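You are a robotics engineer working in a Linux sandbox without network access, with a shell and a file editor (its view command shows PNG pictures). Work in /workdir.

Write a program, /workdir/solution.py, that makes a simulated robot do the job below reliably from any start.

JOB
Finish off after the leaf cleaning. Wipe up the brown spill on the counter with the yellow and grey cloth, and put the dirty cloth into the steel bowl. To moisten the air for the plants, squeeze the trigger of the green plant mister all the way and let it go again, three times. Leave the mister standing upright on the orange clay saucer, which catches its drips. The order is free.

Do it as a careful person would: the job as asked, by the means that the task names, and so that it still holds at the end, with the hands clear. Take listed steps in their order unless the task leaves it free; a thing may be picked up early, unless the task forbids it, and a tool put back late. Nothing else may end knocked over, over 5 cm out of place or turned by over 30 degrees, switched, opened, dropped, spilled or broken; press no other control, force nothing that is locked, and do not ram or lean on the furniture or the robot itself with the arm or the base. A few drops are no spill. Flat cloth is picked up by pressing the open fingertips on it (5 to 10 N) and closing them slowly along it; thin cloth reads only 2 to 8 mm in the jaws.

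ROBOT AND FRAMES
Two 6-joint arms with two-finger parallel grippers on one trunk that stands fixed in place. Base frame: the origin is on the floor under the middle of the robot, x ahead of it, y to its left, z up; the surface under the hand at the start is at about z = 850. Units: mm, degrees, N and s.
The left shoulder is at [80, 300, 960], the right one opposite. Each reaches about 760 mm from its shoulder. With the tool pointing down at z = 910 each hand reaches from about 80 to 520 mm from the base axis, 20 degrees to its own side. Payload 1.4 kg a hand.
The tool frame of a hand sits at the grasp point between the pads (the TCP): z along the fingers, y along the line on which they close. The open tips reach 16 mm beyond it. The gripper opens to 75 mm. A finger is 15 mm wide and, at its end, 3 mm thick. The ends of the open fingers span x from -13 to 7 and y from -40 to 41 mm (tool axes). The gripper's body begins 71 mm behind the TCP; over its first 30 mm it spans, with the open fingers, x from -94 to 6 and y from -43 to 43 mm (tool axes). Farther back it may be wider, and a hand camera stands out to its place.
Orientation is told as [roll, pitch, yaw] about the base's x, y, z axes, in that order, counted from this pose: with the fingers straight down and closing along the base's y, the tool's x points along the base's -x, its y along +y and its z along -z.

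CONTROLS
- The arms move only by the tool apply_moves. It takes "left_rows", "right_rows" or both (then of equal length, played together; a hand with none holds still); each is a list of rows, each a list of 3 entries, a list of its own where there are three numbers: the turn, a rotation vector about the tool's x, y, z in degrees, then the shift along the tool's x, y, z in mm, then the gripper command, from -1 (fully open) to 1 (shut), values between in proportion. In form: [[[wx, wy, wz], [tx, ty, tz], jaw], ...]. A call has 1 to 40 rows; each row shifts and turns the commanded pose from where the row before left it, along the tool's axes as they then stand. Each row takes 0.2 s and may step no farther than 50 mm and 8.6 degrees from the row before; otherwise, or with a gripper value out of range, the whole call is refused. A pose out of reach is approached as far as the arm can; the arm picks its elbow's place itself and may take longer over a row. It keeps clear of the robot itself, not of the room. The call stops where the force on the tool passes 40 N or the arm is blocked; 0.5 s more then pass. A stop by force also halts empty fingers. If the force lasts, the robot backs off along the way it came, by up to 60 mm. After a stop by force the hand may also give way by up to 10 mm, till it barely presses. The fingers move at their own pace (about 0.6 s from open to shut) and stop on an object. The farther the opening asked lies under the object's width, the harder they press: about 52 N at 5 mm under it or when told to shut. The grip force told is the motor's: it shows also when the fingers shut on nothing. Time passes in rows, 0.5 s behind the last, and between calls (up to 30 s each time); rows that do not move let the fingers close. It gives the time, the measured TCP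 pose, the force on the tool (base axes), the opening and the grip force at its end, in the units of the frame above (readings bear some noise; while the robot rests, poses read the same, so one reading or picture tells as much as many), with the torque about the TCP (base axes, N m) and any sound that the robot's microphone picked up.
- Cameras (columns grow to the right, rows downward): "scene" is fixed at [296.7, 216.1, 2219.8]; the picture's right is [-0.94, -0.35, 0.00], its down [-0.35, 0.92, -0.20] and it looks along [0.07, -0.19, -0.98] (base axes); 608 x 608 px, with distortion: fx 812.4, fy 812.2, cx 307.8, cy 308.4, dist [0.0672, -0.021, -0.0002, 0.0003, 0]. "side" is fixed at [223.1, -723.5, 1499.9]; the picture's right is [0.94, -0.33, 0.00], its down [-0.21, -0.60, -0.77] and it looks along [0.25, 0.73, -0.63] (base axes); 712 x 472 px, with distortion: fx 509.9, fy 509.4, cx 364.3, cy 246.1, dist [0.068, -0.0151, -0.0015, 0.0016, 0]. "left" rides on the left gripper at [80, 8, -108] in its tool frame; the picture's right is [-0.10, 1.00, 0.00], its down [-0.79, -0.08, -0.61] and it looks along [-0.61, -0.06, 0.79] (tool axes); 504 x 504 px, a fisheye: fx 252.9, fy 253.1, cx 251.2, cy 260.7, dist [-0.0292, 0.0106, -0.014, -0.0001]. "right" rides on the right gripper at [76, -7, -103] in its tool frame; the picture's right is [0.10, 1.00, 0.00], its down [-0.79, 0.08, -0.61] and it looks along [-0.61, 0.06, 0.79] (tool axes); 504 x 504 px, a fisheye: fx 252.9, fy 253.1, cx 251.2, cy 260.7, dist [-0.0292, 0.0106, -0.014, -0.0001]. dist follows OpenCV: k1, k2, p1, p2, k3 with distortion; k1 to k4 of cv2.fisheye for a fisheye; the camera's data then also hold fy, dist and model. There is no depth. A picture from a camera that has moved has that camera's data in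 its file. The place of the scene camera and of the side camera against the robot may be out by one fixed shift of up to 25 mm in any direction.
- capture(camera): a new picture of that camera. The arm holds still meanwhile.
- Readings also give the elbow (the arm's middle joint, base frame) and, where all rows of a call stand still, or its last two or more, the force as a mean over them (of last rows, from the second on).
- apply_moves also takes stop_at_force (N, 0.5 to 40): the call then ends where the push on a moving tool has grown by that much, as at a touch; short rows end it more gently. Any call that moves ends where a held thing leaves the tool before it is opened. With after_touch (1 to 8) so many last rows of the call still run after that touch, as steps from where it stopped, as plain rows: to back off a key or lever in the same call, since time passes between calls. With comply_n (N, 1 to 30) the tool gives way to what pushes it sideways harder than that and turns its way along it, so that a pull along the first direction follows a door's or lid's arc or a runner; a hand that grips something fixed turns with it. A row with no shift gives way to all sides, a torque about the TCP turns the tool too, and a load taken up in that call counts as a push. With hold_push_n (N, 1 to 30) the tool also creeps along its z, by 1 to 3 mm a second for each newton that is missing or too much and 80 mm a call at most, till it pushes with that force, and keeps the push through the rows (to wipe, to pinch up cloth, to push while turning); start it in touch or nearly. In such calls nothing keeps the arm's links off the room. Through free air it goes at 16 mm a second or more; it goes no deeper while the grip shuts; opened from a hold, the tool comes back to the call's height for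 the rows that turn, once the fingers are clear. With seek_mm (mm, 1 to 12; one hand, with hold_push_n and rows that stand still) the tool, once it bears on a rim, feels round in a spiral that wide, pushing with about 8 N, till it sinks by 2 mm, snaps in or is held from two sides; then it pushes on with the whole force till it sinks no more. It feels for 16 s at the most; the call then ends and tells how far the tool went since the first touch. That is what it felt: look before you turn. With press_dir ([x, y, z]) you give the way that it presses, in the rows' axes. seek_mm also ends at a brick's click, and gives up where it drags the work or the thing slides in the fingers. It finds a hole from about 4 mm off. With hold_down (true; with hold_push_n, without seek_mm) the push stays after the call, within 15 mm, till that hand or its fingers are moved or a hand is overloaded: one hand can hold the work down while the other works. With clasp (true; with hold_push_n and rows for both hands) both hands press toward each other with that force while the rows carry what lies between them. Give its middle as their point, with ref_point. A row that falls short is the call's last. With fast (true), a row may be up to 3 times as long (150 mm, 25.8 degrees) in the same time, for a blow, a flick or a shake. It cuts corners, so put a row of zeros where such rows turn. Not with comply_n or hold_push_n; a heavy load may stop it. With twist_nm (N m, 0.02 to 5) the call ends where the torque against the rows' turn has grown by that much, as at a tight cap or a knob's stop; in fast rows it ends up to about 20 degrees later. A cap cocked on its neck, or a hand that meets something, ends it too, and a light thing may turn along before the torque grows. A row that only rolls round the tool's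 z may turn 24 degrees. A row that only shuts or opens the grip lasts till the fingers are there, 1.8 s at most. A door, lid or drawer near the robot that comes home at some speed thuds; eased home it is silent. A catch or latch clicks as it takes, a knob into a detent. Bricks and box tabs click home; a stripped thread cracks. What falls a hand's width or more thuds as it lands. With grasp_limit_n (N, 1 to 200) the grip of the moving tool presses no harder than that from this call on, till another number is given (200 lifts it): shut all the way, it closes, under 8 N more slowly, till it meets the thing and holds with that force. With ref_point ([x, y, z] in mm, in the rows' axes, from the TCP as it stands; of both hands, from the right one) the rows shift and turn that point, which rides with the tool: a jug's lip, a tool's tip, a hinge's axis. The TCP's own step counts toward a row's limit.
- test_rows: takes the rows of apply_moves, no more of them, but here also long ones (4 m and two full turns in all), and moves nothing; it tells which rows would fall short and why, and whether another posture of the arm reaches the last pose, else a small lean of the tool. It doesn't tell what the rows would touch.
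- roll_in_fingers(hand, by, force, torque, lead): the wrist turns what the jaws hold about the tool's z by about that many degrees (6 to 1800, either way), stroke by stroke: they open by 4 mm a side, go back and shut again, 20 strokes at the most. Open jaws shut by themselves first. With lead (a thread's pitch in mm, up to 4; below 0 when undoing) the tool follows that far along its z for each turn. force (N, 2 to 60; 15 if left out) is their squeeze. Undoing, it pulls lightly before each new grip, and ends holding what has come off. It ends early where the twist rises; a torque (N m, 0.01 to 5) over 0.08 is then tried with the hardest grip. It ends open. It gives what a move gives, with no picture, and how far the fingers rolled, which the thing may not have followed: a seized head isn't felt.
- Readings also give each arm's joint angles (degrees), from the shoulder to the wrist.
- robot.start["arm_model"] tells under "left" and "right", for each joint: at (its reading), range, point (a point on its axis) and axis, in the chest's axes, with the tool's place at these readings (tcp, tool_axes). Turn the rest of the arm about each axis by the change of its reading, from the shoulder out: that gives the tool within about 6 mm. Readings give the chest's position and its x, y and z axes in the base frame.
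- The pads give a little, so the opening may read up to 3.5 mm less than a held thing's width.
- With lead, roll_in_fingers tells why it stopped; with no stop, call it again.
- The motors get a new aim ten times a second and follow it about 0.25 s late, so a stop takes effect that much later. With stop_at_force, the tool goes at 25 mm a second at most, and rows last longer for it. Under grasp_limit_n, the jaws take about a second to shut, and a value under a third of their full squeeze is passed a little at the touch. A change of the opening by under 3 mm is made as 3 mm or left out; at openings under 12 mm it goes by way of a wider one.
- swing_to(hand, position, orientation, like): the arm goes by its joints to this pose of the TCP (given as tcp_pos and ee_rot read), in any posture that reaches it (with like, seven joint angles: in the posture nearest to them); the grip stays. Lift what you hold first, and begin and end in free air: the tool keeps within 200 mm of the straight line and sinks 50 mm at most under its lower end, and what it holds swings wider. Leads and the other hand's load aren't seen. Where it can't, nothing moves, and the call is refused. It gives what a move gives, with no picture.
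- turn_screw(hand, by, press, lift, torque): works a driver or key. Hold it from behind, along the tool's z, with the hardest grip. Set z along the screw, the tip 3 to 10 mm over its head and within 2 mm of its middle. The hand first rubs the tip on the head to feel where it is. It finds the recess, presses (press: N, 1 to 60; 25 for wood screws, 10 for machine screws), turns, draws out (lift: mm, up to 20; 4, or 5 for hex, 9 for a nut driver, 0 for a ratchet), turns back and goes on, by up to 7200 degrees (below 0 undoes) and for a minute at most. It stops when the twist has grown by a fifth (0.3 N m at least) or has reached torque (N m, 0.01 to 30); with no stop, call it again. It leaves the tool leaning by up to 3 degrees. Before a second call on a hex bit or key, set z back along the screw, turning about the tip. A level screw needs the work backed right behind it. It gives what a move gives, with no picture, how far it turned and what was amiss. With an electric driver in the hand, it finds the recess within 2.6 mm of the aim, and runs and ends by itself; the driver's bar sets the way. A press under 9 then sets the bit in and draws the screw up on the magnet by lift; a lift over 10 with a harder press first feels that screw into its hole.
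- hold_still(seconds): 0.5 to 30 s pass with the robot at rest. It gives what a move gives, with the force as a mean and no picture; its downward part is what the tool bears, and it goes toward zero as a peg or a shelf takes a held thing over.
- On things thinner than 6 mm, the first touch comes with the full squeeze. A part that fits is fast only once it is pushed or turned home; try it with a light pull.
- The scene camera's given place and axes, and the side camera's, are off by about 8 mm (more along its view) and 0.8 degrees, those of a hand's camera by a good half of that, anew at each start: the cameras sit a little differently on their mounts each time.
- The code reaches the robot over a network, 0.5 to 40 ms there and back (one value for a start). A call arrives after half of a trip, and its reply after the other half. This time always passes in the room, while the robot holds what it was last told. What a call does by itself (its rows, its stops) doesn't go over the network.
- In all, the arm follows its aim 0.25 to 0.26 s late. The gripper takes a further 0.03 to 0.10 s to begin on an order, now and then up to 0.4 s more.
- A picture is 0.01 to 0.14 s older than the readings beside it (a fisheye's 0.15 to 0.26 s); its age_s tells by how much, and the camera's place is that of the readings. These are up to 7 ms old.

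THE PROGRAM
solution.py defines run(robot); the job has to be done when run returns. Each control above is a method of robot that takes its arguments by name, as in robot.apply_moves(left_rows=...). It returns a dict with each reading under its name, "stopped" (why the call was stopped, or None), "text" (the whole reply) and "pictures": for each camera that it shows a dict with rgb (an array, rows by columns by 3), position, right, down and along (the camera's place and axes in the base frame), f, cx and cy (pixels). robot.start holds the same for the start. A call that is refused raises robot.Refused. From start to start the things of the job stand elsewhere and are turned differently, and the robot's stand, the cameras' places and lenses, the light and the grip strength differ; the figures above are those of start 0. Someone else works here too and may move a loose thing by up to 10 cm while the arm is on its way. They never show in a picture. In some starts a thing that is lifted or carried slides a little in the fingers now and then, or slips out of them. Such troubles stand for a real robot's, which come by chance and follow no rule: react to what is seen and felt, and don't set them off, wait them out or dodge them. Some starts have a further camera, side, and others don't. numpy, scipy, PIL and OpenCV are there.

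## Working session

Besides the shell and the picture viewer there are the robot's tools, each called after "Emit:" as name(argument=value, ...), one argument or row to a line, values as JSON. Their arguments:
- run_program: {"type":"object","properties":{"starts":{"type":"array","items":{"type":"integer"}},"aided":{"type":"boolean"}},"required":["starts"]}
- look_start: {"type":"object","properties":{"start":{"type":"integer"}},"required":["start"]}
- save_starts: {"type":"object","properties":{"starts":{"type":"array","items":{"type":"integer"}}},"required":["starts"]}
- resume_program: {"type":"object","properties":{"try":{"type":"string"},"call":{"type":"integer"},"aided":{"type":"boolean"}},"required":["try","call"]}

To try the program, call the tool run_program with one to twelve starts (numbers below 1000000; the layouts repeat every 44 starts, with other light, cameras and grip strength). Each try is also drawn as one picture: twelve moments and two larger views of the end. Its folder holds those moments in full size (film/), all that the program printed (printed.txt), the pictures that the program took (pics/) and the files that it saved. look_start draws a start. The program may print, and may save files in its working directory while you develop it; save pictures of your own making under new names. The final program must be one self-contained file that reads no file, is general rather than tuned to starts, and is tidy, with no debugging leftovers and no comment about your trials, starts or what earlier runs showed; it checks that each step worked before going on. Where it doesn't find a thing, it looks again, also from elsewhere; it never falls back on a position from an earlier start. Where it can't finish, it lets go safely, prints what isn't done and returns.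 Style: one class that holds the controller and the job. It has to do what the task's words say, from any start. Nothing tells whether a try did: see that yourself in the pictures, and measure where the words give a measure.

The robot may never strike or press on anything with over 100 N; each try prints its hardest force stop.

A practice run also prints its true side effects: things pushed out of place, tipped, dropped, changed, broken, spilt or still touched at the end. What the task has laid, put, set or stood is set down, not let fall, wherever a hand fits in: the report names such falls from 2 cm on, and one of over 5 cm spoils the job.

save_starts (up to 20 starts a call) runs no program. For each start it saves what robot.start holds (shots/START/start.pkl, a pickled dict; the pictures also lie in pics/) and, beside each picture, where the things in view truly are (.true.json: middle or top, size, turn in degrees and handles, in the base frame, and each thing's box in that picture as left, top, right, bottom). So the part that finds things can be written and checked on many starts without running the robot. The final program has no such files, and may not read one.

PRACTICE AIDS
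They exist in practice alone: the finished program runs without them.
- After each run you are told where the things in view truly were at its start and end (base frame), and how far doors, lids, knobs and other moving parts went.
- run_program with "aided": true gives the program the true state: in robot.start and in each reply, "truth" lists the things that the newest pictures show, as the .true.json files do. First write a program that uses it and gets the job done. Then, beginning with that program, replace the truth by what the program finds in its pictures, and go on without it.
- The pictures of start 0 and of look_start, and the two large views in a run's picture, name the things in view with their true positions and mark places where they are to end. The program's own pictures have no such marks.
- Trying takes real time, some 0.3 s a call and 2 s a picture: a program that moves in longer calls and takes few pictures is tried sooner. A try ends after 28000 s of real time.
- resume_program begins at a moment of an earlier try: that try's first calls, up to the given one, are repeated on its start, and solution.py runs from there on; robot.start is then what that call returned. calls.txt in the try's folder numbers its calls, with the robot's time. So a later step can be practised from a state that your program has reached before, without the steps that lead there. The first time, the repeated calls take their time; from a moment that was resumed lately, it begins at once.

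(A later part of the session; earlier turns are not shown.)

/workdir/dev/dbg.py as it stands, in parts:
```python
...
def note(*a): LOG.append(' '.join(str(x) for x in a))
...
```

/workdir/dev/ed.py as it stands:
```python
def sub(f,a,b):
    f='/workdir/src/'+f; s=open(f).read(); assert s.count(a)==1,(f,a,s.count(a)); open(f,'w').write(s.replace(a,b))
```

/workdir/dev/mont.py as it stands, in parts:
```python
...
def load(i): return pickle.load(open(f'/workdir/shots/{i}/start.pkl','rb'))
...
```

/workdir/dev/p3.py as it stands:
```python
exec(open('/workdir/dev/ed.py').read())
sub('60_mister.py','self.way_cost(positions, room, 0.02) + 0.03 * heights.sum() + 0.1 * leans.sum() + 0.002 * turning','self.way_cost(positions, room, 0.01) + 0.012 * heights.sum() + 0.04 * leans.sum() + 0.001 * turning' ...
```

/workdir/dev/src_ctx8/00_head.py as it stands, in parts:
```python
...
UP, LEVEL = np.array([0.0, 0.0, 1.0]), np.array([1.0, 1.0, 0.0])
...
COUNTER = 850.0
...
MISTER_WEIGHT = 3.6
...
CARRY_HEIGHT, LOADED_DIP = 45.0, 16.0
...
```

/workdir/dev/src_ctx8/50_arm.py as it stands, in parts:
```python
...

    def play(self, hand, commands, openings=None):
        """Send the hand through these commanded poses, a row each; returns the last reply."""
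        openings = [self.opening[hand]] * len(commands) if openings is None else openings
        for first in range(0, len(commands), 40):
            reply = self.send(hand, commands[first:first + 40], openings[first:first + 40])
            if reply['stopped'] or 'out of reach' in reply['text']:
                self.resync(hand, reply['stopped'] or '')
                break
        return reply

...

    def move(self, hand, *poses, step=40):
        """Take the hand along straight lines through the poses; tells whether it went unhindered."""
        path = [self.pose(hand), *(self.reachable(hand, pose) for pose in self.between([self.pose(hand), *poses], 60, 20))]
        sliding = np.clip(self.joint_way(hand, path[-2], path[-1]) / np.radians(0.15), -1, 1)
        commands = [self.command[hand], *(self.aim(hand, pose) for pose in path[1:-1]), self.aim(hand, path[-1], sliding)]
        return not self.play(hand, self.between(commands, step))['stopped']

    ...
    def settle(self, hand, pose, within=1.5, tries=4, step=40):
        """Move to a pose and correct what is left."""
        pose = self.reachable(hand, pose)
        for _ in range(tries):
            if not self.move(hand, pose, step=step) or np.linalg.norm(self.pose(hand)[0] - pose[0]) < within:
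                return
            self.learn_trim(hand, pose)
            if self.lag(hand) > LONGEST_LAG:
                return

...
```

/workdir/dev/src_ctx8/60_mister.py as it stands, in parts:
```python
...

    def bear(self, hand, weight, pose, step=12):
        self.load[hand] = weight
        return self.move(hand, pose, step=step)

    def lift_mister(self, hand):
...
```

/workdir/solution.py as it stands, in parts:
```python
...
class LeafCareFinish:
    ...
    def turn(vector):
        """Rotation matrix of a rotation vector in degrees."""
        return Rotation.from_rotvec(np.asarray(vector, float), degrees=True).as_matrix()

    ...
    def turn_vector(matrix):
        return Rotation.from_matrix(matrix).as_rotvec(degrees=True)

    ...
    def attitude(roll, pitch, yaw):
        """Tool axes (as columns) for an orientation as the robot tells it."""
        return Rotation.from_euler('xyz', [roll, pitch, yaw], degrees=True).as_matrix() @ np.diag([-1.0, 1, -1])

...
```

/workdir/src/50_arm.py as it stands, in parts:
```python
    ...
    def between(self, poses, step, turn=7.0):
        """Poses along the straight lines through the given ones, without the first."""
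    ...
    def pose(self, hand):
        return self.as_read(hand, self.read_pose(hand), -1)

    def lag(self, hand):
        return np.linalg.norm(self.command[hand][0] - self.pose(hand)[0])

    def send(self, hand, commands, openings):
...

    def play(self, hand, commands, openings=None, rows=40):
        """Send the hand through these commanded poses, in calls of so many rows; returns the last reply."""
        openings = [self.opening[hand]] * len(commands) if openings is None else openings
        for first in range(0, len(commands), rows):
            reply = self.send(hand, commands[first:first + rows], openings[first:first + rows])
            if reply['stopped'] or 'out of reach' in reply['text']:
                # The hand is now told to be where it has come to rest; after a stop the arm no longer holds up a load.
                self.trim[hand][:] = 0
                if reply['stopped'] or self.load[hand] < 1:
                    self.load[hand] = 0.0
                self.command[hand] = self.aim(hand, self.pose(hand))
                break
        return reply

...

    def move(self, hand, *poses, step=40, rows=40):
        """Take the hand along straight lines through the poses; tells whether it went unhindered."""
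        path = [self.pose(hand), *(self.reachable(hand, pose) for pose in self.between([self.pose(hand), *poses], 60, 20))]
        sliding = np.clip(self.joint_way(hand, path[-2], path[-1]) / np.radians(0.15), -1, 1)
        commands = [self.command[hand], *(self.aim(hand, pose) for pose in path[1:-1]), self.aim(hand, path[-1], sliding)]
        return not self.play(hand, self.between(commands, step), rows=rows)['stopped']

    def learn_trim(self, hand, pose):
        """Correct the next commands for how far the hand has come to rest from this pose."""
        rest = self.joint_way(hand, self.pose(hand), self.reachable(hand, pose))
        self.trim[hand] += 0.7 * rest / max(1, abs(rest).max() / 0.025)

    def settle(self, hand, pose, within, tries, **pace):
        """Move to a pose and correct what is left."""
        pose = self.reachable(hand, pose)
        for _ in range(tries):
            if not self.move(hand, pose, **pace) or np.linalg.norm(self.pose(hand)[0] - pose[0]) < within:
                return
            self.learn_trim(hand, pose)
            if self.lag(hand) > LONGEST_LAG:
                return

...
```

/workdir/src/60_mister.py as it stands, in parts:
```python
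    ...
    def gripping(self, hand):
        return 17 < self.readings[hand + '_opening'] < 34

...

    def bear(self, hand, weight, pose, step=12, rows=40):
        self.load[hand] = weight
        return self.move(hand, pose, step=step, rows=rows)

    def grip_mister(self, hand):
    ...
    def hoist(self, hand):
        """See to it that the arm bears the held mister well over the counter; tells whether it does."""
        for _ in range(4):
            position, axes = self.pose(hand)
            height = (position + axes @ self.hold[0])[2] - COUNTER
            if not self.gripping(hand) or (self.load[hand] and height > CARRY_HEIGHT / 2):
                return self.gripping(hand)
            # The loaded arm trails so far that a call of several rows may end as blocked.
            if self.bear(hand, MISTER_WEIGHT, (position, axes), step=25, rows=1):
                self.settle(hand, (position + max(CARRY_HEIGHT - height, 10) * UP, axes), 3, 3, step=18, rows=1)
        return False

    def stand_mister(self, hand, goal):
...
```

```bash
cd /workdir && cp -r src dev/src_ctx9a && python - <<'E'
exec(open('/workdir/dev/ed.py').read())
sub('src/60_mister.py','''        for _ in range(4):
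            position, axes = self.pose(hand)
            height = (position + axes @ self.hold[0])[2] - COUNTER
            if not self.gripping(hand) or (self.load[hand] and height > CARRY_HEIGHT / 2):
                return self.gripping(hand)
            # The loaded arm trails so far that a call of several rows may end as blocked.
            if self.bear(hand, MISTER_WEIGHT, (position, axes), step=25, rows=1):
                self.settle(hand, (position + max(CARRY_HEIGHT - height, 10) * UP, axes), 3, 3, step=18, rows=1)
        return False
''','''        for extra in (5, 15, 25, 10, 30):
            position, axes = self.pose(hand)
            height = (position + axes @ self.hold[0])[2] - COUNTER
            if not self.gripping(hand) or (self.load[hand] and height > CARRY_HEIGHT / 2):
                return self.gripping(hand)
            # One steady move: an arm that trails this far counts as blocked if it pauses before the load comes free.
            goal = position + (max(CARRY_HEIGHT - height, 10) + extra) * UP, axes
            if self.bear(hand, MISTER_WEIGHT, goal, step=9):
                note('   hoisted', self.pose(hand)[0] - goal[0], 'lag', round(self.lag(hand)))
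                self.learn_trim(hand, goal)
        return False
''')
sub('src/60_mister.py','''    def bear(self, hand, weight, pose, step=12, rows=40):
        self.load[hand] = weight
        return self.move(hand, pose, step=step, rows=rows)
''','''    def bear(self, hand, weight, pose, step=12):
        self.load[hand] = weight
        return self.move(hand, pose, step=step)
''')
sub('src/50_arm.py','''    def play(self, hand, commands, openings=None, rows=40):
        """Send the hand through these commanded poses, in calls of so many rows; returns the last reply."""''','''    def play(self, hand, commands, openings=None):
        """Send the hand through these commanded poses, a row each; returns the last reply."""''')
sub('src/50_arm.py','''        for first in range(0, len(commands), rows):
            reply = self.send(hand, commands[first:first + rows], openings[first:first + rows])''','''        for first in range(0, len(commands), 40):
            reply = self.send(hand, commands[first:first + 40], openings[first:first + 40])''')
sub('src/50_arm.py','def move(self, hand, *poses, step=40, rows=40):','def move(self, hand, *poses, step=40):')
sub('src/50_arm.py','self.between(commands, step), rows=rows)','self.between(commands, step))')
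sub('src/50_arm.py','def settle(self, hand, pose, within, tries, **pace):','def settle(self, hand, pose, within, tries, step):')
sub('src/50_arm.py','self.move(hand, pose, **pace)','self.move(hand, pose, step=step)')
E
sh dev/b.sh; cat dev/ed.py; cat dev/gap.py
```

```text
def sub(f,a,b):
    f='/workdir/src/'+f; s=open(f).read(); assert s.count(a)==1,(f,a,s.count(a)); open(f,'w').write(s.replace(a,b))
exec(open('/workdir/dev/core.py').read())
import pickle,os
class R: pass
r=R(); r.start=load(0); J=LeafCareFinish(r)
out=[]
for d in sorted(glob.glob('/workdir/runs/0[23]*')):
    if not os.path.exists(d+'/log.pkl') or int(os.path.basename(d)[:3])<22: continue
    st=int(d.split('start')[1]); L=pickle.load(open(d+'/log.pkl','rb'))
    S=load(st%44)
    for h in HANDS:
        cmd=(np.array(S[h+'_tcp_pos']),J.attitude(*S[h+'_ee_rot'])); me=cmd; oor=False
        for i,(k,kw,rr) in enumerate(L,1):
            if h+'_rows' not in kw: continue
            g0=np.linalg.norm(cmd[0]-me[0]); c0=cmd; m0=me
            n=len(kw[h+'_rows']); sr=int(rr['stopped'].split()[3]) if rr['stopped'] else n
            for w,t,_ in kw[h+'_rows'][:sr]: cmd=(cmd[0]+cmd[1]@t,cmd[1]@J.turn(w))
            me=(np.array(rr[h+'_tcp_pos']),J.attitude(*rr[h+'_ee_rot']))
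            gap=np.linalg.norm(cmd[0]-me[0]); ang=np.linalg.norm(J.turn_vector(cmd[1]@me[1].T))
            b='blocked' in (rr['stopped'] or '')
            if gap>54 or b: out.append((os.path.basename(d),h[0],i,'B' if b else ' ',sr,n,round(g0),round(gap),round(ang,1),'cmdmove',round(np.linalg.norm(cmd[0]-c0[0])),'moved',round(np.linalg.norm(me[0]-m0[0])),'last',round(np.linalg.norm(kw[h+'_rows'][sr-1][1]))))
            if rr['stopped']: cmd=me
for o in out:
    if o[3]=='B': print(*o)
nb=[o for o in out if o[3]!='B']; print(len(nb))
for o in sorted(nb,key=lambda o:-o[7])[:50]: print(*o)Traceback (most recent call last):
  File "<stdin>", line 2, in <module>
  File "<string>", line 2, in sub
FileNotFoundError: [Errno 2] No such file or directory: '/workdir/src/src/60_mister.py'
```

Emit:
run_program(
  starts=[113,157,69,201],
  aided=true,
)

```text
start 113: the program ran to its end; ended at 233 s after 181 calls; force stops 0; side effects: none; picture: runs/035_start113/film.png
truly, at the start (base frame, mm): microfibre cloth middle [457.0, 190.0, 856.0], its own corners [[582.0, 112.0, 853.0], [598.0, 179.0, 858.0], [346.0, 129.0, 859.0], [323.0, 117.0, 854.0]], 57% lying open; steel mixing bowl middle [450.0, -220.0, 912.0], turned -90.0 degrees; trigger of the mister middle [660.0, 79.0, 1030.0], turned to -0.0 degrees (shut 0.0, open 20.0); plant mister middle [660.0, 40.0, 931.0], turned -90.0 degrees; plant saucer middle [708.0, -228.0, 864.0], turned 178.0 degrees; mid-height leaf at the front of the middle plant middle [543.0, 451.0, 1011.0], turned to 0.0 degrees (shut 0.0, open 55.0); wilted leaf middle [608.0, 420.0, 975.0], turned -90.0 degrees; largest low leaf at the front of the middle plant middle [560.0, 486.0, 988.0], turned to 0.0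 degrees (shut 0.0, open 55.0); long leaf of the back plant middle [630.0, 280.0, 1054.0], turned to 0.4 degrees (shut 0.0, open 55.0); low leaf at the front right of the left plant middle [380.0, 609.0, 952.0], turned to 0.5 degrees (shut 0.0, open 55.0); dark leaf of the left plant middle [501.0, 563.0, 1040.0], turned to 0.8 degrees (shut 0.0, open 55.0); mid-height leaf at the front right of the middle p middle [624.0, 410.0, 1004.0], turned to 0.3 degrees (shut 0.0, open 55.0); stalk of the mid-height leaf at the front of the m middle [595.0, 479.0, 1003.0], turned to 0.1 degrees (shut 0.0, open -45.0); high leaf at the front of the middle plant middle [569.0, 521.0, 1029.0], turned to 0.1 degrees (shut 0.0, open 55.0); second largest low leaf at the front of the middle middle [578.0, 513.0, 982.0], turned to -0.0 degrees (shut 0.0, open 55.0); stalk of the largest low leaf at the front of the  middle [602.0, 488.0, 979.0], turned to 0.0 degrees (shut 0.0, open -45.0)
truly, at the end (base frame, mm): microfibre cloth middle [423.0, -220.0, 889.0], its own corners [[438.0, -266.0, 859.0], [427.0, -221.0, 859.0], [378.0, -195.0, 889.0], [400.0, -202.0, 858.0]], 17% lying open; steel mixing bowl middle [450.0, -220.0, 912.0], turned -90.0 degrees; trigger of the mister middle [684.0, -191.0, 1038.0], turned to -0.0 degrees (shut 0.0, open 20.0); plant mister middle [712.0, -218.0, 939.0], turned -44.0 degrees; plant saucer middle [708.0, -228.0, 864.0], turned 178.0 degrees; mid-height leaf at the front of the middle plant middle [543.0, 451.0, 1011.0], turned to 0.0 degrees (shut 0.0, open 55.0); low leaf at the front right of the left plant middle [380.0, 609.0, 952.0], turned to 0.5 degrees (shut 0.0, open 55.0); wilted leaf middle [608.0, 420.0, 975.0], turned -90.0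 degrees; mid-height leaf at the front right of the middle p middle [624.0, 410.0, 1004.0], turned to 0.3 degrees (shut 0.0, open 55.0); long leaf of the back plant middle [630.0, 280.0, 1054.0], turned to 0.4 degrees (shut 0.0, open 55.0); larger mid-height leaf at the front left of the ba middle [672.0, 370.0, 1028.0], turned to 0.1 degrees (shut 0.0, open 55.0); larger high leaf at the front left of the back pla middle [707.0, 383.0, 1074.0], turned to 0.0 degrees (shut 0.0, open 55.0); silver dragon alocasia in the purple pot middle [655.0, 485.0, 912.0], turned -90.0 degrees; stalk of the long leaf of the back plant middle [722.0, 287.0, 1033.0], turned to 0.1 degrees (shut 0.0, open -45.0); low leaf at the front of the back plant middle [718.0, 320.0, 951.0], turned to 0.0 degrees (shut 0.0, open 55.0); smaller high leaf at the front of the back plant middle [744.0, 312.0, 1122.0], turned to 0.3 degrees (shut 0.0, open 55.0)
truly, parts that move: trigger of the mister turns from 0 (shut) to 20 (open) degrees: -0 at the start, -0 to 20 on the way, -0 at the end; mid-height leaf at the front of the middle plant turns from 0 (shut) to 55 (open) degrees: 0 at the start, 0 to 0 on the way, 0 at the end; largest low leaf at the front of the middle plant turns from 0 (shut) to 55 (open) degrees: 0 at the start, 0 to 0 on the way, 0 at the end; long leaf of the back plant turns from 0 (shut) to 55 (open) degrees: 0.4 at the start, 0.4 to 0.4 on the way, 0.4 at the end; low leaf at the front right of the left plant turns from 0 (shut) to 55 (open) degrees: 0.5 at the start, 0.5 to 0.5 on the way, 0.5 at the end; dark leaf of the left plant turns from 0 (shut) to 55 (open) degrees: 0.8 at the start, 0.8 to 0.8 on the way, 0.8 at the end; mid-height leaf at the front right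 of the middle p turns from 0 (shut) to 55 (open) degrees: 0.3 at the start, 0.3 to 0.3 on the way, 0.3 at the end; stalk of the mid-height leaf at the front of the m turns from 0 (shut) to -45 (open) degrees: 0.1 at the start, 0.1 to 0.1 on the way, 0.1 at the end
calls 181 t 232.8 cpu 18 clicks 3 stops [(82, 'stopped in row 1 (right hand):'), (86, 'stopped in row 1 (right hand):')] reach [] heard []

start 157: the program ran to its end; ended at 1261 s after 1239 calls; force stops 0; side effects: none; picture: runs/035_start157/film.png
truly, at the start (base frame, mm): microfibre cloth middle [457.0, 190.0, 856.0], its own corners [[582.0, 112.0, 853.0], [598.0, 179.0, 858.0], [346.0, 129.0, 859.0], [323.0, 117.0, 854.0]], 57% lying open; steel mixing bowl middle [450.0, -220.0, 912.0], turned -90.0 degrees; trigger of the mister middle [660.0, 79.0, 1030.0], turned to -0.0 degrees (shut 0.0, open 20.0); plant mister middle [660.0, 40.0, 931.0], turned -90.0 degrees; plant saucer middle [708.0, -228.0, 864.0], turned 178.0 degrees; mid-height leaf at the front of the middle plant middle [543.0, 451.0, 1011.0], turned to 0.0 degrees (shut 0.0, open 55.0); wilted leaf middle [608.0, 420.0, 975.0], turned -90.0 degrees; largest low leaf at the front of the middle plant middle [560.0, 486.0, 988.0], turned to 0.0 degrees (shut 0.0, open 55.0); long leaf of the back plant middle [630.0, 280.0, 1054.0], turned to 0.4 degrees (shut 0.0, open 55.0); dark leaf of the left plant middle [501.0, 563.0, 1040.0], turned to 0.8 degrees (shut 0.0, open 55.0); low leaf at the front right of the left plant middle [380.0, 609.0, 952.0], turned to 0.5 degrees (shut 0.0, open 55.0); mid-height leaf at the front right of the middle p middle [624.0, 410.0, 1004.0], turned to 0.3 degrees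 (shut 0.0, open 55.0); stalk of the mid-height leaf at the front of the m middle [595.0, 479.0, 1003.0], turned to 0.1 degrees (shut 0.0, open -45.0); high leaf at the front of the middle plant middle [569.0, 521.0, 1029.0], turned to 0.1 degrees (shut 0.0, open 55.0); second largest low leaf at the front of the middle middle [578.0, 513.0, 982.0], turned to -0.0 degrees (shut 0.0, open 55.0); stalk of the largest low leaf at the front of the  middle [602.0, 488.0, 979.0], turned to 0.0 degrees (shut 0.0, open -45.0)
truly, at the end (base frame, mm): microfibre cloth middle [425.0, -225.0, 887.0], its own corners [[436.0, -282.0, 867.0], [422.0, -250.0, 860.0], [367.0, -189.0, 902.0], [397.0, -199.0, 861.0]], 19% lying open; steel mixing bowl middle [450.0, -220.0, 912.0], turned -90.0 degrees; trigger of the mister middle [674.0, -209.0, 1038.0], turned to -0.0 degrees (shut 0.0, open 20.0); plant mister middle [707.0, -230.0, 939.0], turned -32.0 degrees; plant saucer middle [708.0, -228.0, 864.0], turned 178.0 degrees; mid-height leaf at the front of the middle plant middle [543.0, 451.0, 1011.0], turned to 0.0 degrees (shut 0.0, open 55.0); dark leaf of the left plant middle [501.0, 563.0, 1040.0], turned to 0.8 degrees (shut 0.0, open 55.0); mid-height leaf at the front right of the left pla middle [439.0, 631.0, 1027.0], turned to 0.0 degrees (shut 0.0, open 55.0); wilted leaf middle [608.0, 420.0, 975.0], turned -90.0 degrees; high leaf at the front of the middle plant middle [569.0, 521.0, 1029.0], turned to 0.1 degrees (shut 0.0, open 55.0); stalk of the mid-height leaf at the front of the m middle [595.0, 479.0, 1003.0], turned to 0.1 degrees (shut 0.0, open -45.0); mid-height leaf at the front right of the middle p middle [624.0, 410.0, 1004.0], turned to 0.3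 degrees (shut 0.0, open 55.0); smaller high leaf at the front of the left plant middle [386.0, 683.0, 1077.0], turned to 0.1 degrees (shut 0.0, open 55.0); long leaf of the back plant middle [630.0, 280.0, 1054.0], turned to 0.4 degrees (shut 0.0, open 55.0); stalk of the high leaf at the front of the middle  middle [609.0, 504.0, 1004.0], turned to 0.0 degrees (shut 0.0, open -45.0); high leaf at the front right of the middle plant middle [635.0, 455.0, 1031.0], turned to 0.0 degrees (shut 0.0, open 55.0)
truly, parts that move: trigger of the mister turns from 0 (shut) to 20 (open) degrees: -0 at the start, -0 to 20 on the way, -0 at the end; mid-height leaf at the front of the middle plant turns from 0 (shut) to 55 (open) degrees: 0 at the start, 0 to 0 on the way, 0 at the end; largest low leaf at the front of the middle plant turns from 0 (shut) to 55 (open) degrees: 0 at the start, 0 to 0 on the way, 0 at the end; long leaf of the back plant turns from 0 (shut) to 55 (open) degrees: 0.4 at the start, 0.4 to 0.4 on the way, 0.4 at the end; dark leaf of the left plant turns from 0 (shut) to 55 (open) degrees: 0.8 at the start, 0.8 to 0.8 on the way, 0.8 at the end; low leaf at the front right of the left plant turns from 0 (shut) to 55 (open) degrees: 0.5 at the start, 0.5 to 0.5 on the way, 0.5 at the end; mid-height leaf at the front right of the middle p turns from 0 (shut) to 55 (open) degrees: 0.3 at the start, 0.3 to 0.3 on the way, 0.3 at the end; stalk of the mid-height leaf at the front of the m turns from 0 (shut) to -45 (open) degrees: 0.1 at the start, 0.1 to 0.1 on the way, 0.1 at the end
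calls 1239 t 1260.9 cpu 94 clicks 3 stops [(75, 'stopped in row 1 (right hand):'), (77, 'stopped in row 1 (right hand):'), (80, 'stopped in row 1 (right hand):'), (82, 'stopped in row 1 (right hand):')] reach [] heard []

start 69: the program ran to its end; ended at 214 s after 168 calls; force stops 0; side effects: none; picture: runs/035_start69/film.png
truly, at the start (base frame, mm): microfibre cloth middle [457.0, 190.0, 856.0], its own corners [[582.0, 112.0, 853.0], [598.0, 179.0, 858.0], [346.0, 129.0, 859.0], [323.0, 117.0, 854.0]], 57% lying open; steel mixing bowl middle [450.0, -220.0, 912.0], turned -90.0 degrees; trigger of the mister middle [660.0, 79.0, 1030.0], turned to -0.0 degrees (shut 0.0, open 20.0); plant mister middle [660.0, 40.0, 931.0], turned -90.0 degrees; plant saucer middle [708.0, -228.0, 864.0], turned 178.0 degrees; mid-height leaf at the front of the middle plant middle [543.0, 451.0, 1011.0], turned to 0.0 degrees (shut 0.0, open 55.0); wilted leaf middle [608.0, 420.0, 975.0], turned -90.0 degrees; largest low leaf at the front of the middle plant middle [560.0, 486.0, 988.0], turned to 0.0 degrees (shut 0.0, open 55.0); long leaf of the back plant middle [630.0, 280.0, 1054.0], turned to 0.4 degrees (shut 0.0, open 55.0); dark leaf of the left plant middle [501.0, 563.0, 1040.0], turned to 0.8 degrees (shut 0.0, open 55.0); low leaf at the front right of the left plant middle [380.0, 609.0, 952.0], turned to 0.5 degrees (shut 0.0, open 55.0); mid-height leaf at the front right of the middle p middle [624.0, 410.0, 1004.0], turned to 0.3 degrees (shut 0.0, open 55.0); stalk of the mid-height leaf at the front of the m middle [595.0, 479.0, 1003.0], turned to 0.1 degrees (shut 0.0, open -45.0); high leaf at the front of the middle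 plant middle [569.0, 521.0, 1029.0], turned to 0.1 degrees (shut 0.0, open 55.0); second largest low leaf at the front of the middle middle [578.0, 513.0, 982.0], turned to -0.0 degrees (shut 0.0, open 55.0); stalk of the largest low leaf at the front of the  middle [602.0, 488.0, 979.0], turned to 0.0 degrees (shut 0.0, open -45.0)
truly, at the end (base frame, mm): microfibre cloth middle [431.0, -219.0, 887.0], its own corners [[426.0, -230.0, 857.0], [426.0, -274.0, 868.0], [371.0, -176.0, 906.0], [387.0, -220.0, 866.0]], 16% lying open; steel mixing bowl middle [450.0, -220.0, 912.0], turned -90.0 degrees; trigger of the mister middle [721.0, -188.0, 1038.0], turned to -0.0 degrees (shut 0.0, open 20.0); plant mister middle [698.0, -220.0, 939.0], turned -125.0 degrees; plant saucer middle [708.0, -228.0, 864.0], turned 178.0 degrees; mid-height leaf at the front of the middle plant middle [543.0, 451.0, 1011.0], turned to 0.0 degrees (shut 0.0, open 55.0); dark leaf of the left plant middle [501.0, 563.0, 1040.0], turned to 0.8 degrees (shut 0.0, open 55.0); low leaf at the front right of the left plant middle [380.0, 609.0, 952.0], turned to 0.5 degrees (shut 0.0, open 55.0); largest low leaf at the front of the middle plant middle [560.0, 486.0, 988.0], turned to 0.0 degrees (shut 0.0, open 55.0); mid-height leaf at the front right of the left pla middle [439.0, 631.0, 1027.0], turned to 0.0 degrees (shut 0.0, open 55.0); high leaf at the front of the middle plant middle [569.0, 521.0, 1029.0], turned to 0.1 degrees (shut 0.0, open 55.0); wilted leaf middle [608.0, 420.0, 975.0], turned -90.0 degrees; stalk of the mid-height leaf at the front of the m middle [595.0, 479.0, 1003.0], turned to 0.1 degrees (shut 0.0, open -45.0); second largest low leaf at the front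 of the middle middle [578.0, 513.0, 982.0], turned to -0.0 degrees (shut 0.0, open 55.0); mid-height leaf at the front right of the middle p middle [624.0, 410.0, 1004.0], turned to 0.3 degrees (shut 0.0, open 55.0); smaller high leaf at the front of the left plant middle [386.0, 683.0, 1077.0], turned to 0.1 degrees (shut 0.0, open 55.0)
truly, parts that move: trigger of the mister turns from 0 (shut) to 20 (open) degrees: -0 at the start, -0 to 20 on the way, -0 at the end; mid-height leaf at the front of the middle plant turns from 0 (shut) to 55 (open) degrees: 0 at the start, 0 to 0 on the way, 0 at the end; largest low leaf at the front of the middle plant turns from 0 (shut) to 55 (open) degrees: 0 at the start, 0 to 0 on the way, 0 at the end; long leaf of the back plant turns from 0 (shut) to 55 (open) degrees: 0.4 at the start, 0.4 to 0.4 on the way, 0.4 at the end; dark leaf of the left plant turns from 0 (shut) to 55 (open) degrees: 0.8 at the start, 0.8 to 0.8 on the way, 0.8 at the end; low leaf at the front right of the left plant turns from 0 (shut) to 55 (open) degrees: 0.5 at the start, 0.5 to 0.5 on the way, 0.5 at the end; mid-height leaf at the front right of the middle p turns from 0 (shut) to 55 (open) degrees: 0.3 at the start, 0.3 to 0.3 on the way, 0.3 at the end; stalk of the mid-height leaf at the front of the m turns from 0 (shut) to -45 (open) degrees: 0.1 at the start, 0.1 to 0.1 on the way, 0.1 at the end
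calls 168 t 213.3 cpu 22 clicks 3 stops [] reach [] heard []

start 201: the program ran to its end; ended at 802 s after 773 calls; force stops 0; side effects: none; picture: runs/035_start201/film.png
truly, at the start (base frame, mm): microfibre cloth middle [457.0, 190.0, 856.0], its own corners [[582.0, 112.0, 853.0], [598.0, 179.0, 858.0], [346.0, 129.0, 859.0], [323.0, 117.0, 854.0]], 57% lying open; steel mixing bowl middle [450.0, -220.0, 912.0], turned -90.0 degrees; trigger of the mister middle [660.0, 79.0, 1030.0], turned to -0.0 degrees (shut 0.0, open 20.0); plant mister middle [660.0, 40.0, 931.0], turned -90.0 degrees; plant saucer middle [708.0, -228.0, 864.0], turned 178.0 degrees; mid-height leaf at the front of the middle plant middle [543.0, 451.0, 1011.0], turned to 0.0 degrees (shut 0.0, open 55.0); wilted leaf middle [608.0, 420.0, 975.0], turned -90.0 degrees; largest low leaf at the front of the middle plant middle [560.0, 486.0, 988.0], turned to 0.0 degrees (shut 0.0, open 55.0); long leaf of the back plant middle [630.0, 280.0, 1054.0], turned to 0.4 degrees (shut 0.0, open 55.0); dark leaf of the left plant middle [501.0, 563.0, 1040.0], turned to 0.8 degrees (shut 0.0, open 55.0); low leaf at the front right of the left plant middle [380.0, 609.0, 952.0], turned to 0.5 degrees (shut 0.0, open 55.0); mid-height leaf at the front right of the middle p middle [624.0, 410.0, 1004.0], turned to 0.3 degrees (shut 0.0, open 55.0); stalk of the mid-height leaf at the front of the m middle [595.0, 479.0, 1003.0], turned to 0.1 degrees (shut 0.0, open -45.0); high leaf at the front of the middle plant middle [569.0, 521.0, 1029.0], turned to 0.1 degrees (shut 0.0, open 55.0); second largest low leaf at the front of the middle middle [578.0, 513.0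, 982.0], turned to -0.0 degrees (shut 0.0, open 55.0); stalk of the largest low leaf at the front of the  middle [602.0, 488.0, 979.0], turned to 0.0 degrees (shut 0.0, open -45.0)
truly, at the end (base frame, mm): microfibre cloth middle [424.0, -219.0, 885.0], its own corners [[417.0, -261.0, 858.0], [412.0, -260.0, 867.0], [373.0, -179.0, 901.0], [393.0, -166.0, 883.0]], 18% lying open; steel mixing bowl middle [450.0, -220.0, 912.0], turned -90.0 degrees; trigger of the mister middle [676.0, -193.0, 1038.0], turned to -0.0 degrees (shut 0.0, open 20.0); plant mister middle [707.0, -217.0, 939.0], turned -37.0 degrees; plant saucer middle [708.0, -228.0, 864.0], turned 178.0 degrees; mid-height leaf at the front of the middle plant middle [543.0, 451.0, 1011.0], turned to 0.0 degrees (shut 0.0, open 55.0); dark leaf of the left plant middle [501.0, 563.0, 1040.0], turned to 0.8 degrees (shut 0.0, open 55.0); low leaf at the front right of the left plant middle [380.0, 609.0, 952.0], turned to 0.5 degrees (shut 0.0, open 55.0); mid-height leaf at the front right of the left pla middle [439.0, 631.0, 1027.0], turned to 0.0 degrees (shut 0.0, open 55.0); high leaf at the front of the middle plant middle [569.0, 521.0, 1029.0], turned to 0.1 degrees (shut 0.0, open 55.0); wilted leaf middle [608.0, 420.0, 975.0], turned -90.0 degrees; stalk of the mid-height leaf at the front of the m middle [595.0, 479.0, 1003.0], turned to 0.1 degrees (shut 0.0, open -45.0); second largest low leaf at the front of the middle middle [578.0, 513.0, 982.0], turned to -0.0 degrees (shut 0.0, open 55.0); mid-height leaf at the front right of the middle p middle [624.0, 410.0, 1004.0], turned to 0.3 degrees (shut 0.0, open 55.0); smaller high leaf at the front of the left plant middle [386.0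, 683.0, 1077.0], turned to 0.1 degrees (shut 0.0, open 55.0); long leaf of the back plant middle [630.0, 280.0, 1054.0], turned to 0.4 degrees (shut 0.0, open 55.0)
truly, parts that move: trigger of the mister turns from 0 (shut) to 20 (open) degrees: -0 at the start, -0 to 20 on the way, -0 at the end; mid-height leaf at the front of the middle plant turns from 0 (shut) to 55 (open) degrees: 0 at the start, 0 to 0 on the way, 0 at the end; largest low leaf at the front of the middle plant turns from 0 (shut) to 55 (open) degrees: 0 at the start, 0 to 0 on the way, 0 at the end; long leaf of the back plant turns from 0 (shut) to 55 (open) degrees: 0.4 at the start, 0.4 to 0.4 on the way, 0.4 at the end; dark leaf of the left plant turns from 0 (shut) to 55 (open) degrees: 0.8 at the start, 0.8 to 0.8 on the way, 0.8 at the end; low leaf at the front right of the left plant turns from 0 (shut) to 55 (open) degrees: 0.5 at the start, 0.5 to 0.5 on the way, 0.5 at the end; mid-height leaf at the front right of the middle p turns from 0 (shut) to 55 (open) degrees: 0.3 at the start, 0.3 to 0.3 on the way, 0.3 at the end; stalk of the mid-height leaf at the front of the m turns from 0 (shut) to -45 (open) degrees: 0.1 at the start, 0.1 to 0.1 on the way, 0.1 at the end
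calls 773 t 801.9 cpu 69 clicks 3 stops [(72, 'stopped in row 1 (right hand):'), (76, 'stopped in row 1 (right hand):'), (78, 'stopped in row 1 (right hand):'), (81, 'stopped in row 1 (right hand):')] reach [] heard []
```

```bash
cd /workdir && python - <<'E'
exec(open('/workdir/dev/ed.py').read())
sub('60_mister.py','''        for _ in range(4):
            position, axes = self.pose(hand)
            height = (position + axes @ self.hold[0])[2] - COUNTER
            if not self.gripping(hand) or (self.load[hand] and height > CARRY_HEIGHT / 2):
                return self.gripping(hand)
            # The loaded arm trails so far that a call of several rows may end as blocked.
            if self.bear(hand, MISTER_WEIGHT, (position, axes), step=25, rows=1):
                self.settle(hand, (position + max(CARRY_HEIGHT - height, 10) * UP, axes), 3, 3, step=18, rows=1)
        return False
''','''        for extra in (5, 15, 25, 10, 30):
            position, axes = self.pose(hand)
            height = (position + axes @ self.hold[0])[2] - COUNTER
            if not self.gripping(hand) or (self.load[hand] and height > CARRY_HEIGHT / 2):
                return self.gripping(hand)
            # One steady move: an arm that trails this far counts as blocked if it pauses before the load comes free.
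            goal = position + (max(CARRY_HEIGHT - height, 10) + extra) * UP, axes
            if self.bear(hand, MISTER_WEIGHT, goal, step=9):
                note('   hoisted', self.pose(hand)[0] - goal[0], 'lag', round(self.lag(hand)))
                self.learn_trim(hand, goal)
        return False
''')
sub('60_mister.py','''    def bear(self, hand, weight, pose, step=12, rows=40):
        self.load[hand] = weight
        return self.move(hand, pose, step=step, rows=rows)
''','''    def bear(self, hand, weight, pose, step=12):
        self.load[hand] = weight
        return self.move(hand, pose, step=step)
''')
sub('50_arm.py','''    def play(self, hand, commands, openings=None, rows=40):
        """Send the hand through these commanded poses, in calls of so many rows; returns the last reply."""''','''    def play(self, hand, commands, openings=None):
        """Send the hand through these commanded poses, a row each; returns the last reply."""''')
sub('50_arm.py','''        for first in range(0, len(commands), rows):
            reply = self.send(hand, commands[first:first + rows], openings[first:first + rows])''','''        for first in range(0, len(commands), 40):
            reply = self.send(hand, commands[first:first + 40], openings[first:first + 40])''')
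sub('50_arm.py','def move(self, hand, *poses, step=40, rows=40):','def move(self, hand, *poses, step=40):')
sub('50_arm.py','self.between(commands, step), rows=rows)','self.between(commands, step))')
sub('50_arm.py','def settle(self, hand, pose, within, tries, **pace):','def settle(self, hand, pose, within, tries, step):')
sub('50_arm.py','self.move(hand, pose, **pace)','self.move(hand, pose, step=step)')
E
sh dev/b.sh; grep -c "One steady" solution.py
cat > dev/gap2.py <<'E'
exec(open('/workdir/dev/core.py').read())
import pickle,os
class R: pass
r=R(); r.start=load(0); J=LeafCareFinish(r)
rows=[]
for d in sorted(sum([glob.glob('/workdir/runs/%s*'%a) for a in sys.argv[1:]],[])):
    if not os.path.exists(d+'/log.pkl'): continue
    st=int(d.split('start')[1]); L=pickle.load(open(d+'/log.pkl','rb'))
    S=load(st%44); h='right'
    cmd=(np.array(S[h+'_tcp_pos']),J.attitude(*S[h+'_ee_rot'])); me=cmd; t0=0
    for i,(k,kw,rr) in enumerate(L,1):
        if h+'_rows' not in kw:
            t0=rr.get('time_s',t0); continue
        c0=cmd; m0=me
        n=len(kw[h+'_rows']); sr=int(rr['stopped'].split()[3]) if rr['stopped'] else n
        for w,t,_ in kw[h+'_rows'][:sr]: cmd=(cmd[0]+cmd[1]@t,cmd[1]@J.turn(w))
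        me=(np.array(rr[h+'_tcp_pos']),J.attitude(*rr[h+'_ee_rot']))
        b='blocked' in (rr['stopped'] or '')
        g=cmd[0]-m0[0]; g1=cmd[0]-me[0]
        ang=J.turn_vector(cmd[1]@m0[1].T)
        if np.linalg.norm(g1)>25 or b: rows.append((d[-12:],i,b,n,np.linalg.norm(g),np.linalg.norm(g1),np.linalg.norm(ang),np.linalg.norm(cmd[0]-c0[0]),(me[0]-m0[0])[2],rr['time_s']-t0,*rr[h+'_wrist_force']))
        t0=rr['time_s']
        if rr['stopped']: cmd=me
pickle.dump(rows,open('/tmp/rows.pkl','wb'))
one=[x for x in rows if x[3]==1]
for b in (True,False):
    print('blocked' if b else 'free', sum(x[2]==b for x in one))
    s=sorted([x for x in one if x[2]==b],key=lambda x:x[4])
    for x in s[::max(1,len(s)//35)]: print(x[0],x[1],'g0 %.0f g1 %.0f ang %.1f step %.0f dz %.1f dt %.2f F %.1f %.1f %.1f'%x[4:])
E
python dev/gap2.py 035_start157 035_start201 034_start113 034_start157
```

```text
1
blocked 172
035_start157 539 g0 20 g1 21 ang 2.5 step 17 dz -1.8 dt 1.30 F -0.7 0.2 -2.0
035_start157 649 g0 24 g1 25 ang 3.7 step 24 dz -1.0 dt 1.20 F -0.1 -0.1 -0.6
034_start113 519 g0 28 g1 30 ang 3.5 step 24 dz -2.2 dt 1.20 F 0.0 -0.9 -0.3
035_start201 568 g0 36 g1 38 ang 2.5 step 17 dz -2.3 dt 1.20 F -0.7 -0.3 0.0
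035_start201 391 g0 37 g1 38 ang 5.4 step 22 dz -1.7 dt 1.20 F -0.3 0.4 -0.8
035_start157 197 g0 40 g1 42 ang 3.1 step 17 dz -2.6 dt 1.30 F -1.1 -0.1 -0.5
035_start201 496 g0 41 g1 57 ang 5.9 step 23 dz -15.7 dt 1.20 F 0.1 0.0 -0.9
035_start157 82 g0 42 g1 46 ang 6.2 step 23 dz -4.1 dt 1.40 F 0.3 0.4 -0.7
035_start157 1040 g0 42 g1 47 ang 6.3 step 23 dz -4.9 dt 1.20 F 0.1 0.2 -0.9
035_start201 78 g0 43 g1 55 ang 6.4 step 23 dz -11.8 dt 1.20 F 0.3 -0.2 -0.2
034_start113 572 g0 44 g1 46 ang 7.2 step 24 dz -1.4 dt 1.30 F 0.7 0.3 -0.6
035_start201 503 g0 45 g1 56 ang 3.5 step 14 dz -11.4 dt 1.20 F 0.2 0.4 -1.2
035_start157 807 g0 45 g1 47 ang 7.1 step 23 dz -1.7 dt 1.20 F 1.1 -0.2 -0.7
035_start201 192 g0 45 g1 49 ang 4.4 step 17 dz -3.6 dt 1.20 F 0.6 0.7 -1.0
035_start201 626 g0 45 g1 47 ang 7.2 step 24 dz -1.9 dt 1.20 F -0.2 -0.8 0.0
035_start201 196 g0 46 g1 48 ang 7.2 step 24 dz -1.9 dt 1.20 F 1.3 0.2 -0.7
035_start157 199 g0 46 g1 48 ang 7.0 step 24 dz -1.8 dt 1.20 F -0.1 0.3 -0.8
035_start201 297 g0 47 g1 48 ang 7.2 step 24 dz -1.4 dt 1.20 F -0.1 -0.2 -1.6
035_start157 372 g0 47 g1 49 ang 7.3 step 24 dz -1.8 dt 1.20 F -0.2 0.2 -0.3
035_start157 742 g0 47 g1 49 ang 7.1 step 24 dz -1.6 dt 1.30 F -0.7 0.0 -0.7
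034_start113 242 g0 47 g1 50 ang 4.4 step 17 dz -2.8 dt 1.30 F 0.3 0.2 -0.1
034_start113 576 g0 47 g1 49 ang 7.3 step 24 dz -1.7 dt 1.20 F -1.1 0.3 0.0
034_start113 677 g0 47 g1 49 ang 7.3 step 25 dz -1.7 dt 1.20 F 0.4 0.5 -0.3
034_start113 398 g0 48 g1 50 ang 7.3 step 17 dz -2.3 dt 1.30 F 0.3 0.0 -0.3
034_start113 528 g0 48 g1 50 ang 7.3 step 17 dz -1.8 dt 1.20 F -2.1 0.0 -0.1
034_start113 444 g0 49 g1 50 ang 7.4 step 25 dz -1.5 dt 1.20 F -1.0 -0.6 -0.2
034_start113 628 g0 49 g1 50 ang 7.5 step 25 dz -0.9 dt 1.20 F -0.2 -0.6 -0.6
035_start157 272 g0 51 g1 65 ang 4.7 step 16 dz -14.0 dt 1.20 F 0.7 0.5 -1.0
035_start201 141 g0 53 g1 55 ang 3.8 step 17 dz -2.1 dt 1.20 F -0.8 -0.9 -2.0
035_start157 80 g0 55 g1 61 ang 5.8 step 17 dz -6.2 dt 1.20 F 0.2 -0.1 -1.0
035_start157 740 g0 56 g1 59 ang 6.3 step 17 dz -2.4 dt 1.20 F -0.3 -0.1 0.4
034_start113 90 g0 58 g1 63 ang 6.4 step 17 dz -4.9 dt 1.20 F -1.5 -0.4 -0.9
035_start157 368 g0 58 g1 61 ang 6.7 step 17 dz -2.8 dt 1.20 F -0.3 0.6 -0.6
035_start201 447 g0 59 g1 64 ang 6.7 step 17 dz -4.9 dt 1.20 F -0.7 -1.6 -1.3
034_start113 87 g0 60 g1 62 ang 6.9 step 17 dz -2.6 dt 1.30 F 0.0 0.6 -0.4
035_start201 199 g0 61 g1 64 ang 7.0 step 17 dz -3.0 dt 1.20 F -1.1 -0.7 0.8
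035_start201 244 g0 61 g1 64 ang 7.0 step 17 dz -3.0 dt 1.20 F -1.3 0.6 0.1
035_start201 293 g0 62 g1 65 ang 7.2 step 17 dz -3.1 dt 1.20 F -0.7 -0.4 -0.7
035_start201 396 g0 63 g1 66 ang 7.3 step 17 dz -2.9 dt 1.20 F 0.0 -1.4 0.1
034_start113 298 g0 64 g1 67 ang 7.4 step 17 dz -3.2 dt 1.30 F -0.4 0.6 -0.3
035_start157 987 g0 67 g1 72 ang 7.7 step 17 dz -4.6 dt 1.20 F 0.2 -0.3 -0.4
035_start201 441 g0 69 g1 71 ang 7.0 step 17 dz -2.0 dt 1.20 F 1.0 0.9 -1.8
035_start201 72 g0 74 g1 76 ang 7.7 step 17 dz -1.5 dt 1.20 F -0.5 0.6 -1.1
free 191
034_start113 753 g0 20 g1 26 ang 3.8 step 12 dz -5.8 dt 0.70 F 4.0 0.2 -2.0
035_start157 183 g0 27 g1 27 ang 4.3 step 2 dz 0.4 dt 0.70 F -0.1 1.0 0.6
035_start157 222 g0 29 g1 28 ang 4.4 step 5 dz -0.4 dt 0.70 F 0.4 1.3 2.1
034_start113 494 g0 30 g1 26 ang 6.6 step 4 dz -4.0 dt 0.80 F -0.7 0.2 0.3
034_start113 493 g0 30 g1 25 ang 6.5 step 5 dz -4.9 dt 0.70 F -4.3 -1.7 0.1
035_start157 1158 g0 30 g1 31 ang 4.5 step 17 dz -1.5 dt 0.70 F -2.7 -2.1 -3.8
034_start113 521 g0 32 g1 31 ang 4.9 step 17 dz 1.2 dt 0.70 F 3.3 2.5 -2.0
035_start157 256 g0 32 g1 32 ang 5.2 step 3 dz 0.2 dt 0.70 F 0.9 1.8 1.5
034_start113 348 g0 32 g1 32 ang 4.9 step 17 dz 0.6 dt 0.90 F -3.1 -2.3 -1.0
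035_start157 927 g0 33 g1 29 ang 5.8 step 4 dz -3.7 dt 0.70 F -3.9 -3.9 0.5
034_start113 296 g0 33 g1 32 ang 5.0 step 17 dz 1.3 dt 0.80 F -4.4 -1.8 -2.5
035_start157 245 g0 34 g1 29 ang 6.7 step 10 dz -4.8 dt 0.70 F 0.0 0.7 0.1
034_start113 471 g0 35 g1 32 ang 4.2 step 6 dz -2.4 dt 1.00 F -3.2 -2.7 1.4
035_start201 101 g0 36 g1 35 ang 4.3 step 5 dz -0.9 dt 0.90 F 0.5 1.0 2.2
035_start201 439 g0 37 g1 34 ang 5.9 step 17 dz 2.6 dt 0.70 F 0.2 0.8 -3.3
035_start157 924 g0 38 g1 34 ang 6.2 step 8 dz -3.7 dt 0.80 F 2.1 2.9 0.8
035_start157 266 g0 39 g1 31 ang 2.5 step 17 dz 7.4 dt 0.70 F 8.8 6.5 -6.3
035_start201 524 g0 40 g1 36 ang 6.4 step 7 dz -4.0 dt 0.70 F 0.4 -0.4 1.4
034_start157 80 g0 40 g1 34 ang 2.8 step 10 dz 6.4 dt 0.70 F -6.5 -5.1 -6.3
035_start201 130 g0 41 g1 33 ang 6.7 step 10 dz -7.6 dt 0.70 F -2.8 -0.9 2.3
035_start201 337 g0 42 g1 41 ang 6.4 step 18 dz 1.1 dt 0.70 F -5.3 -3.2 -3.2
034_start157 79 g0 43 g1 30 ang 3.8 step 10 dz 12.7 dt 0.90 F 9.8 8.1 -5.2
035_start201 673 g0 43 g1 32 ang 6.4 step 23 dz 11.1 dt 0.70 F 1.0 1.6 -7.9
034_start113 343 g0 44 g1 42 ang 6.6 step 18 dz 1.6 dt 0.70 F 5.0 3.9 -4.9
035_start157 131 g0 45 g1 42 ang 6.9 step 23 dz 2.5 dt 0.70 F 0.3 -0.4 -4.9
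035_start157 271 g0 45 g1 35 ang 6.7 step 25 dz 10.3 dt 0.70 F 6.7 4.3 -5.9
034_start113 182 g0 46 g1 44 ang 7.0 step 24 dz 1.8 dt 0.70 F 3.0 2.0 -5.8
035_start157 201 g0 46 g1 44 ang 7.2 step 24 dz 2.5 dt 0.70 F 4.9 5.1 -4.5
035_start157 596 g0 47 g1 45 ang 7.2 step 24 dz 2.2 dt 0.70 F 6.4 4.9 -4.6
035_start157 468 g0 47 g1 45 ang 7.3 step 25 dz 2.4 dt 0.70 F -3.9 -2.7 -4.7
035_start201 395 g0 48 g1 46 ang 7.3 step 25 dz 1.8 dt 0.70 F 3.0 2.6 -4.5
035_start157 325 g0 48 g1 43 ang 7.3 step 25 dz 5.1 dt 0.70 F 4.9 4.4 -3.9
034_start113 297 g0 49 g1 47 ang 7.5 step 17 dz 1.8 dt 0.70 F 4.7 4.3 -5.0
035_start201 675 g0 50 g1 33 ang 4.1 step 16 dz 17.0 dt 0.70 F 2.1 1.2 -6.8
035_start201 670 g0 56 g1 54 ang 6.4 step 17 dz 2.2 dt 0.70 F -3.1 -1.5 -7.3
035_start157 1035 g0 60 g1 49 ang 7.0 step 17 dz 10.5 dt 0.70 F -1.8 -1.8 -6.6
034_start113 447 g0 63 g1 57 ang 7.0 step 17 dz 6.0 dt 0.80 F 6.7 4.1 -7.2
035_start157 74 g0 65 g1 62 ang 7.1 step 17 dz 2.2 dt 0.80 F -1.6 -0.2 -7.8
034_start157 75 g0 81 g1 62 ang 8.7 step 17 dz 18.7 dt 0.80 F 2.2 1.6 -7.0
```

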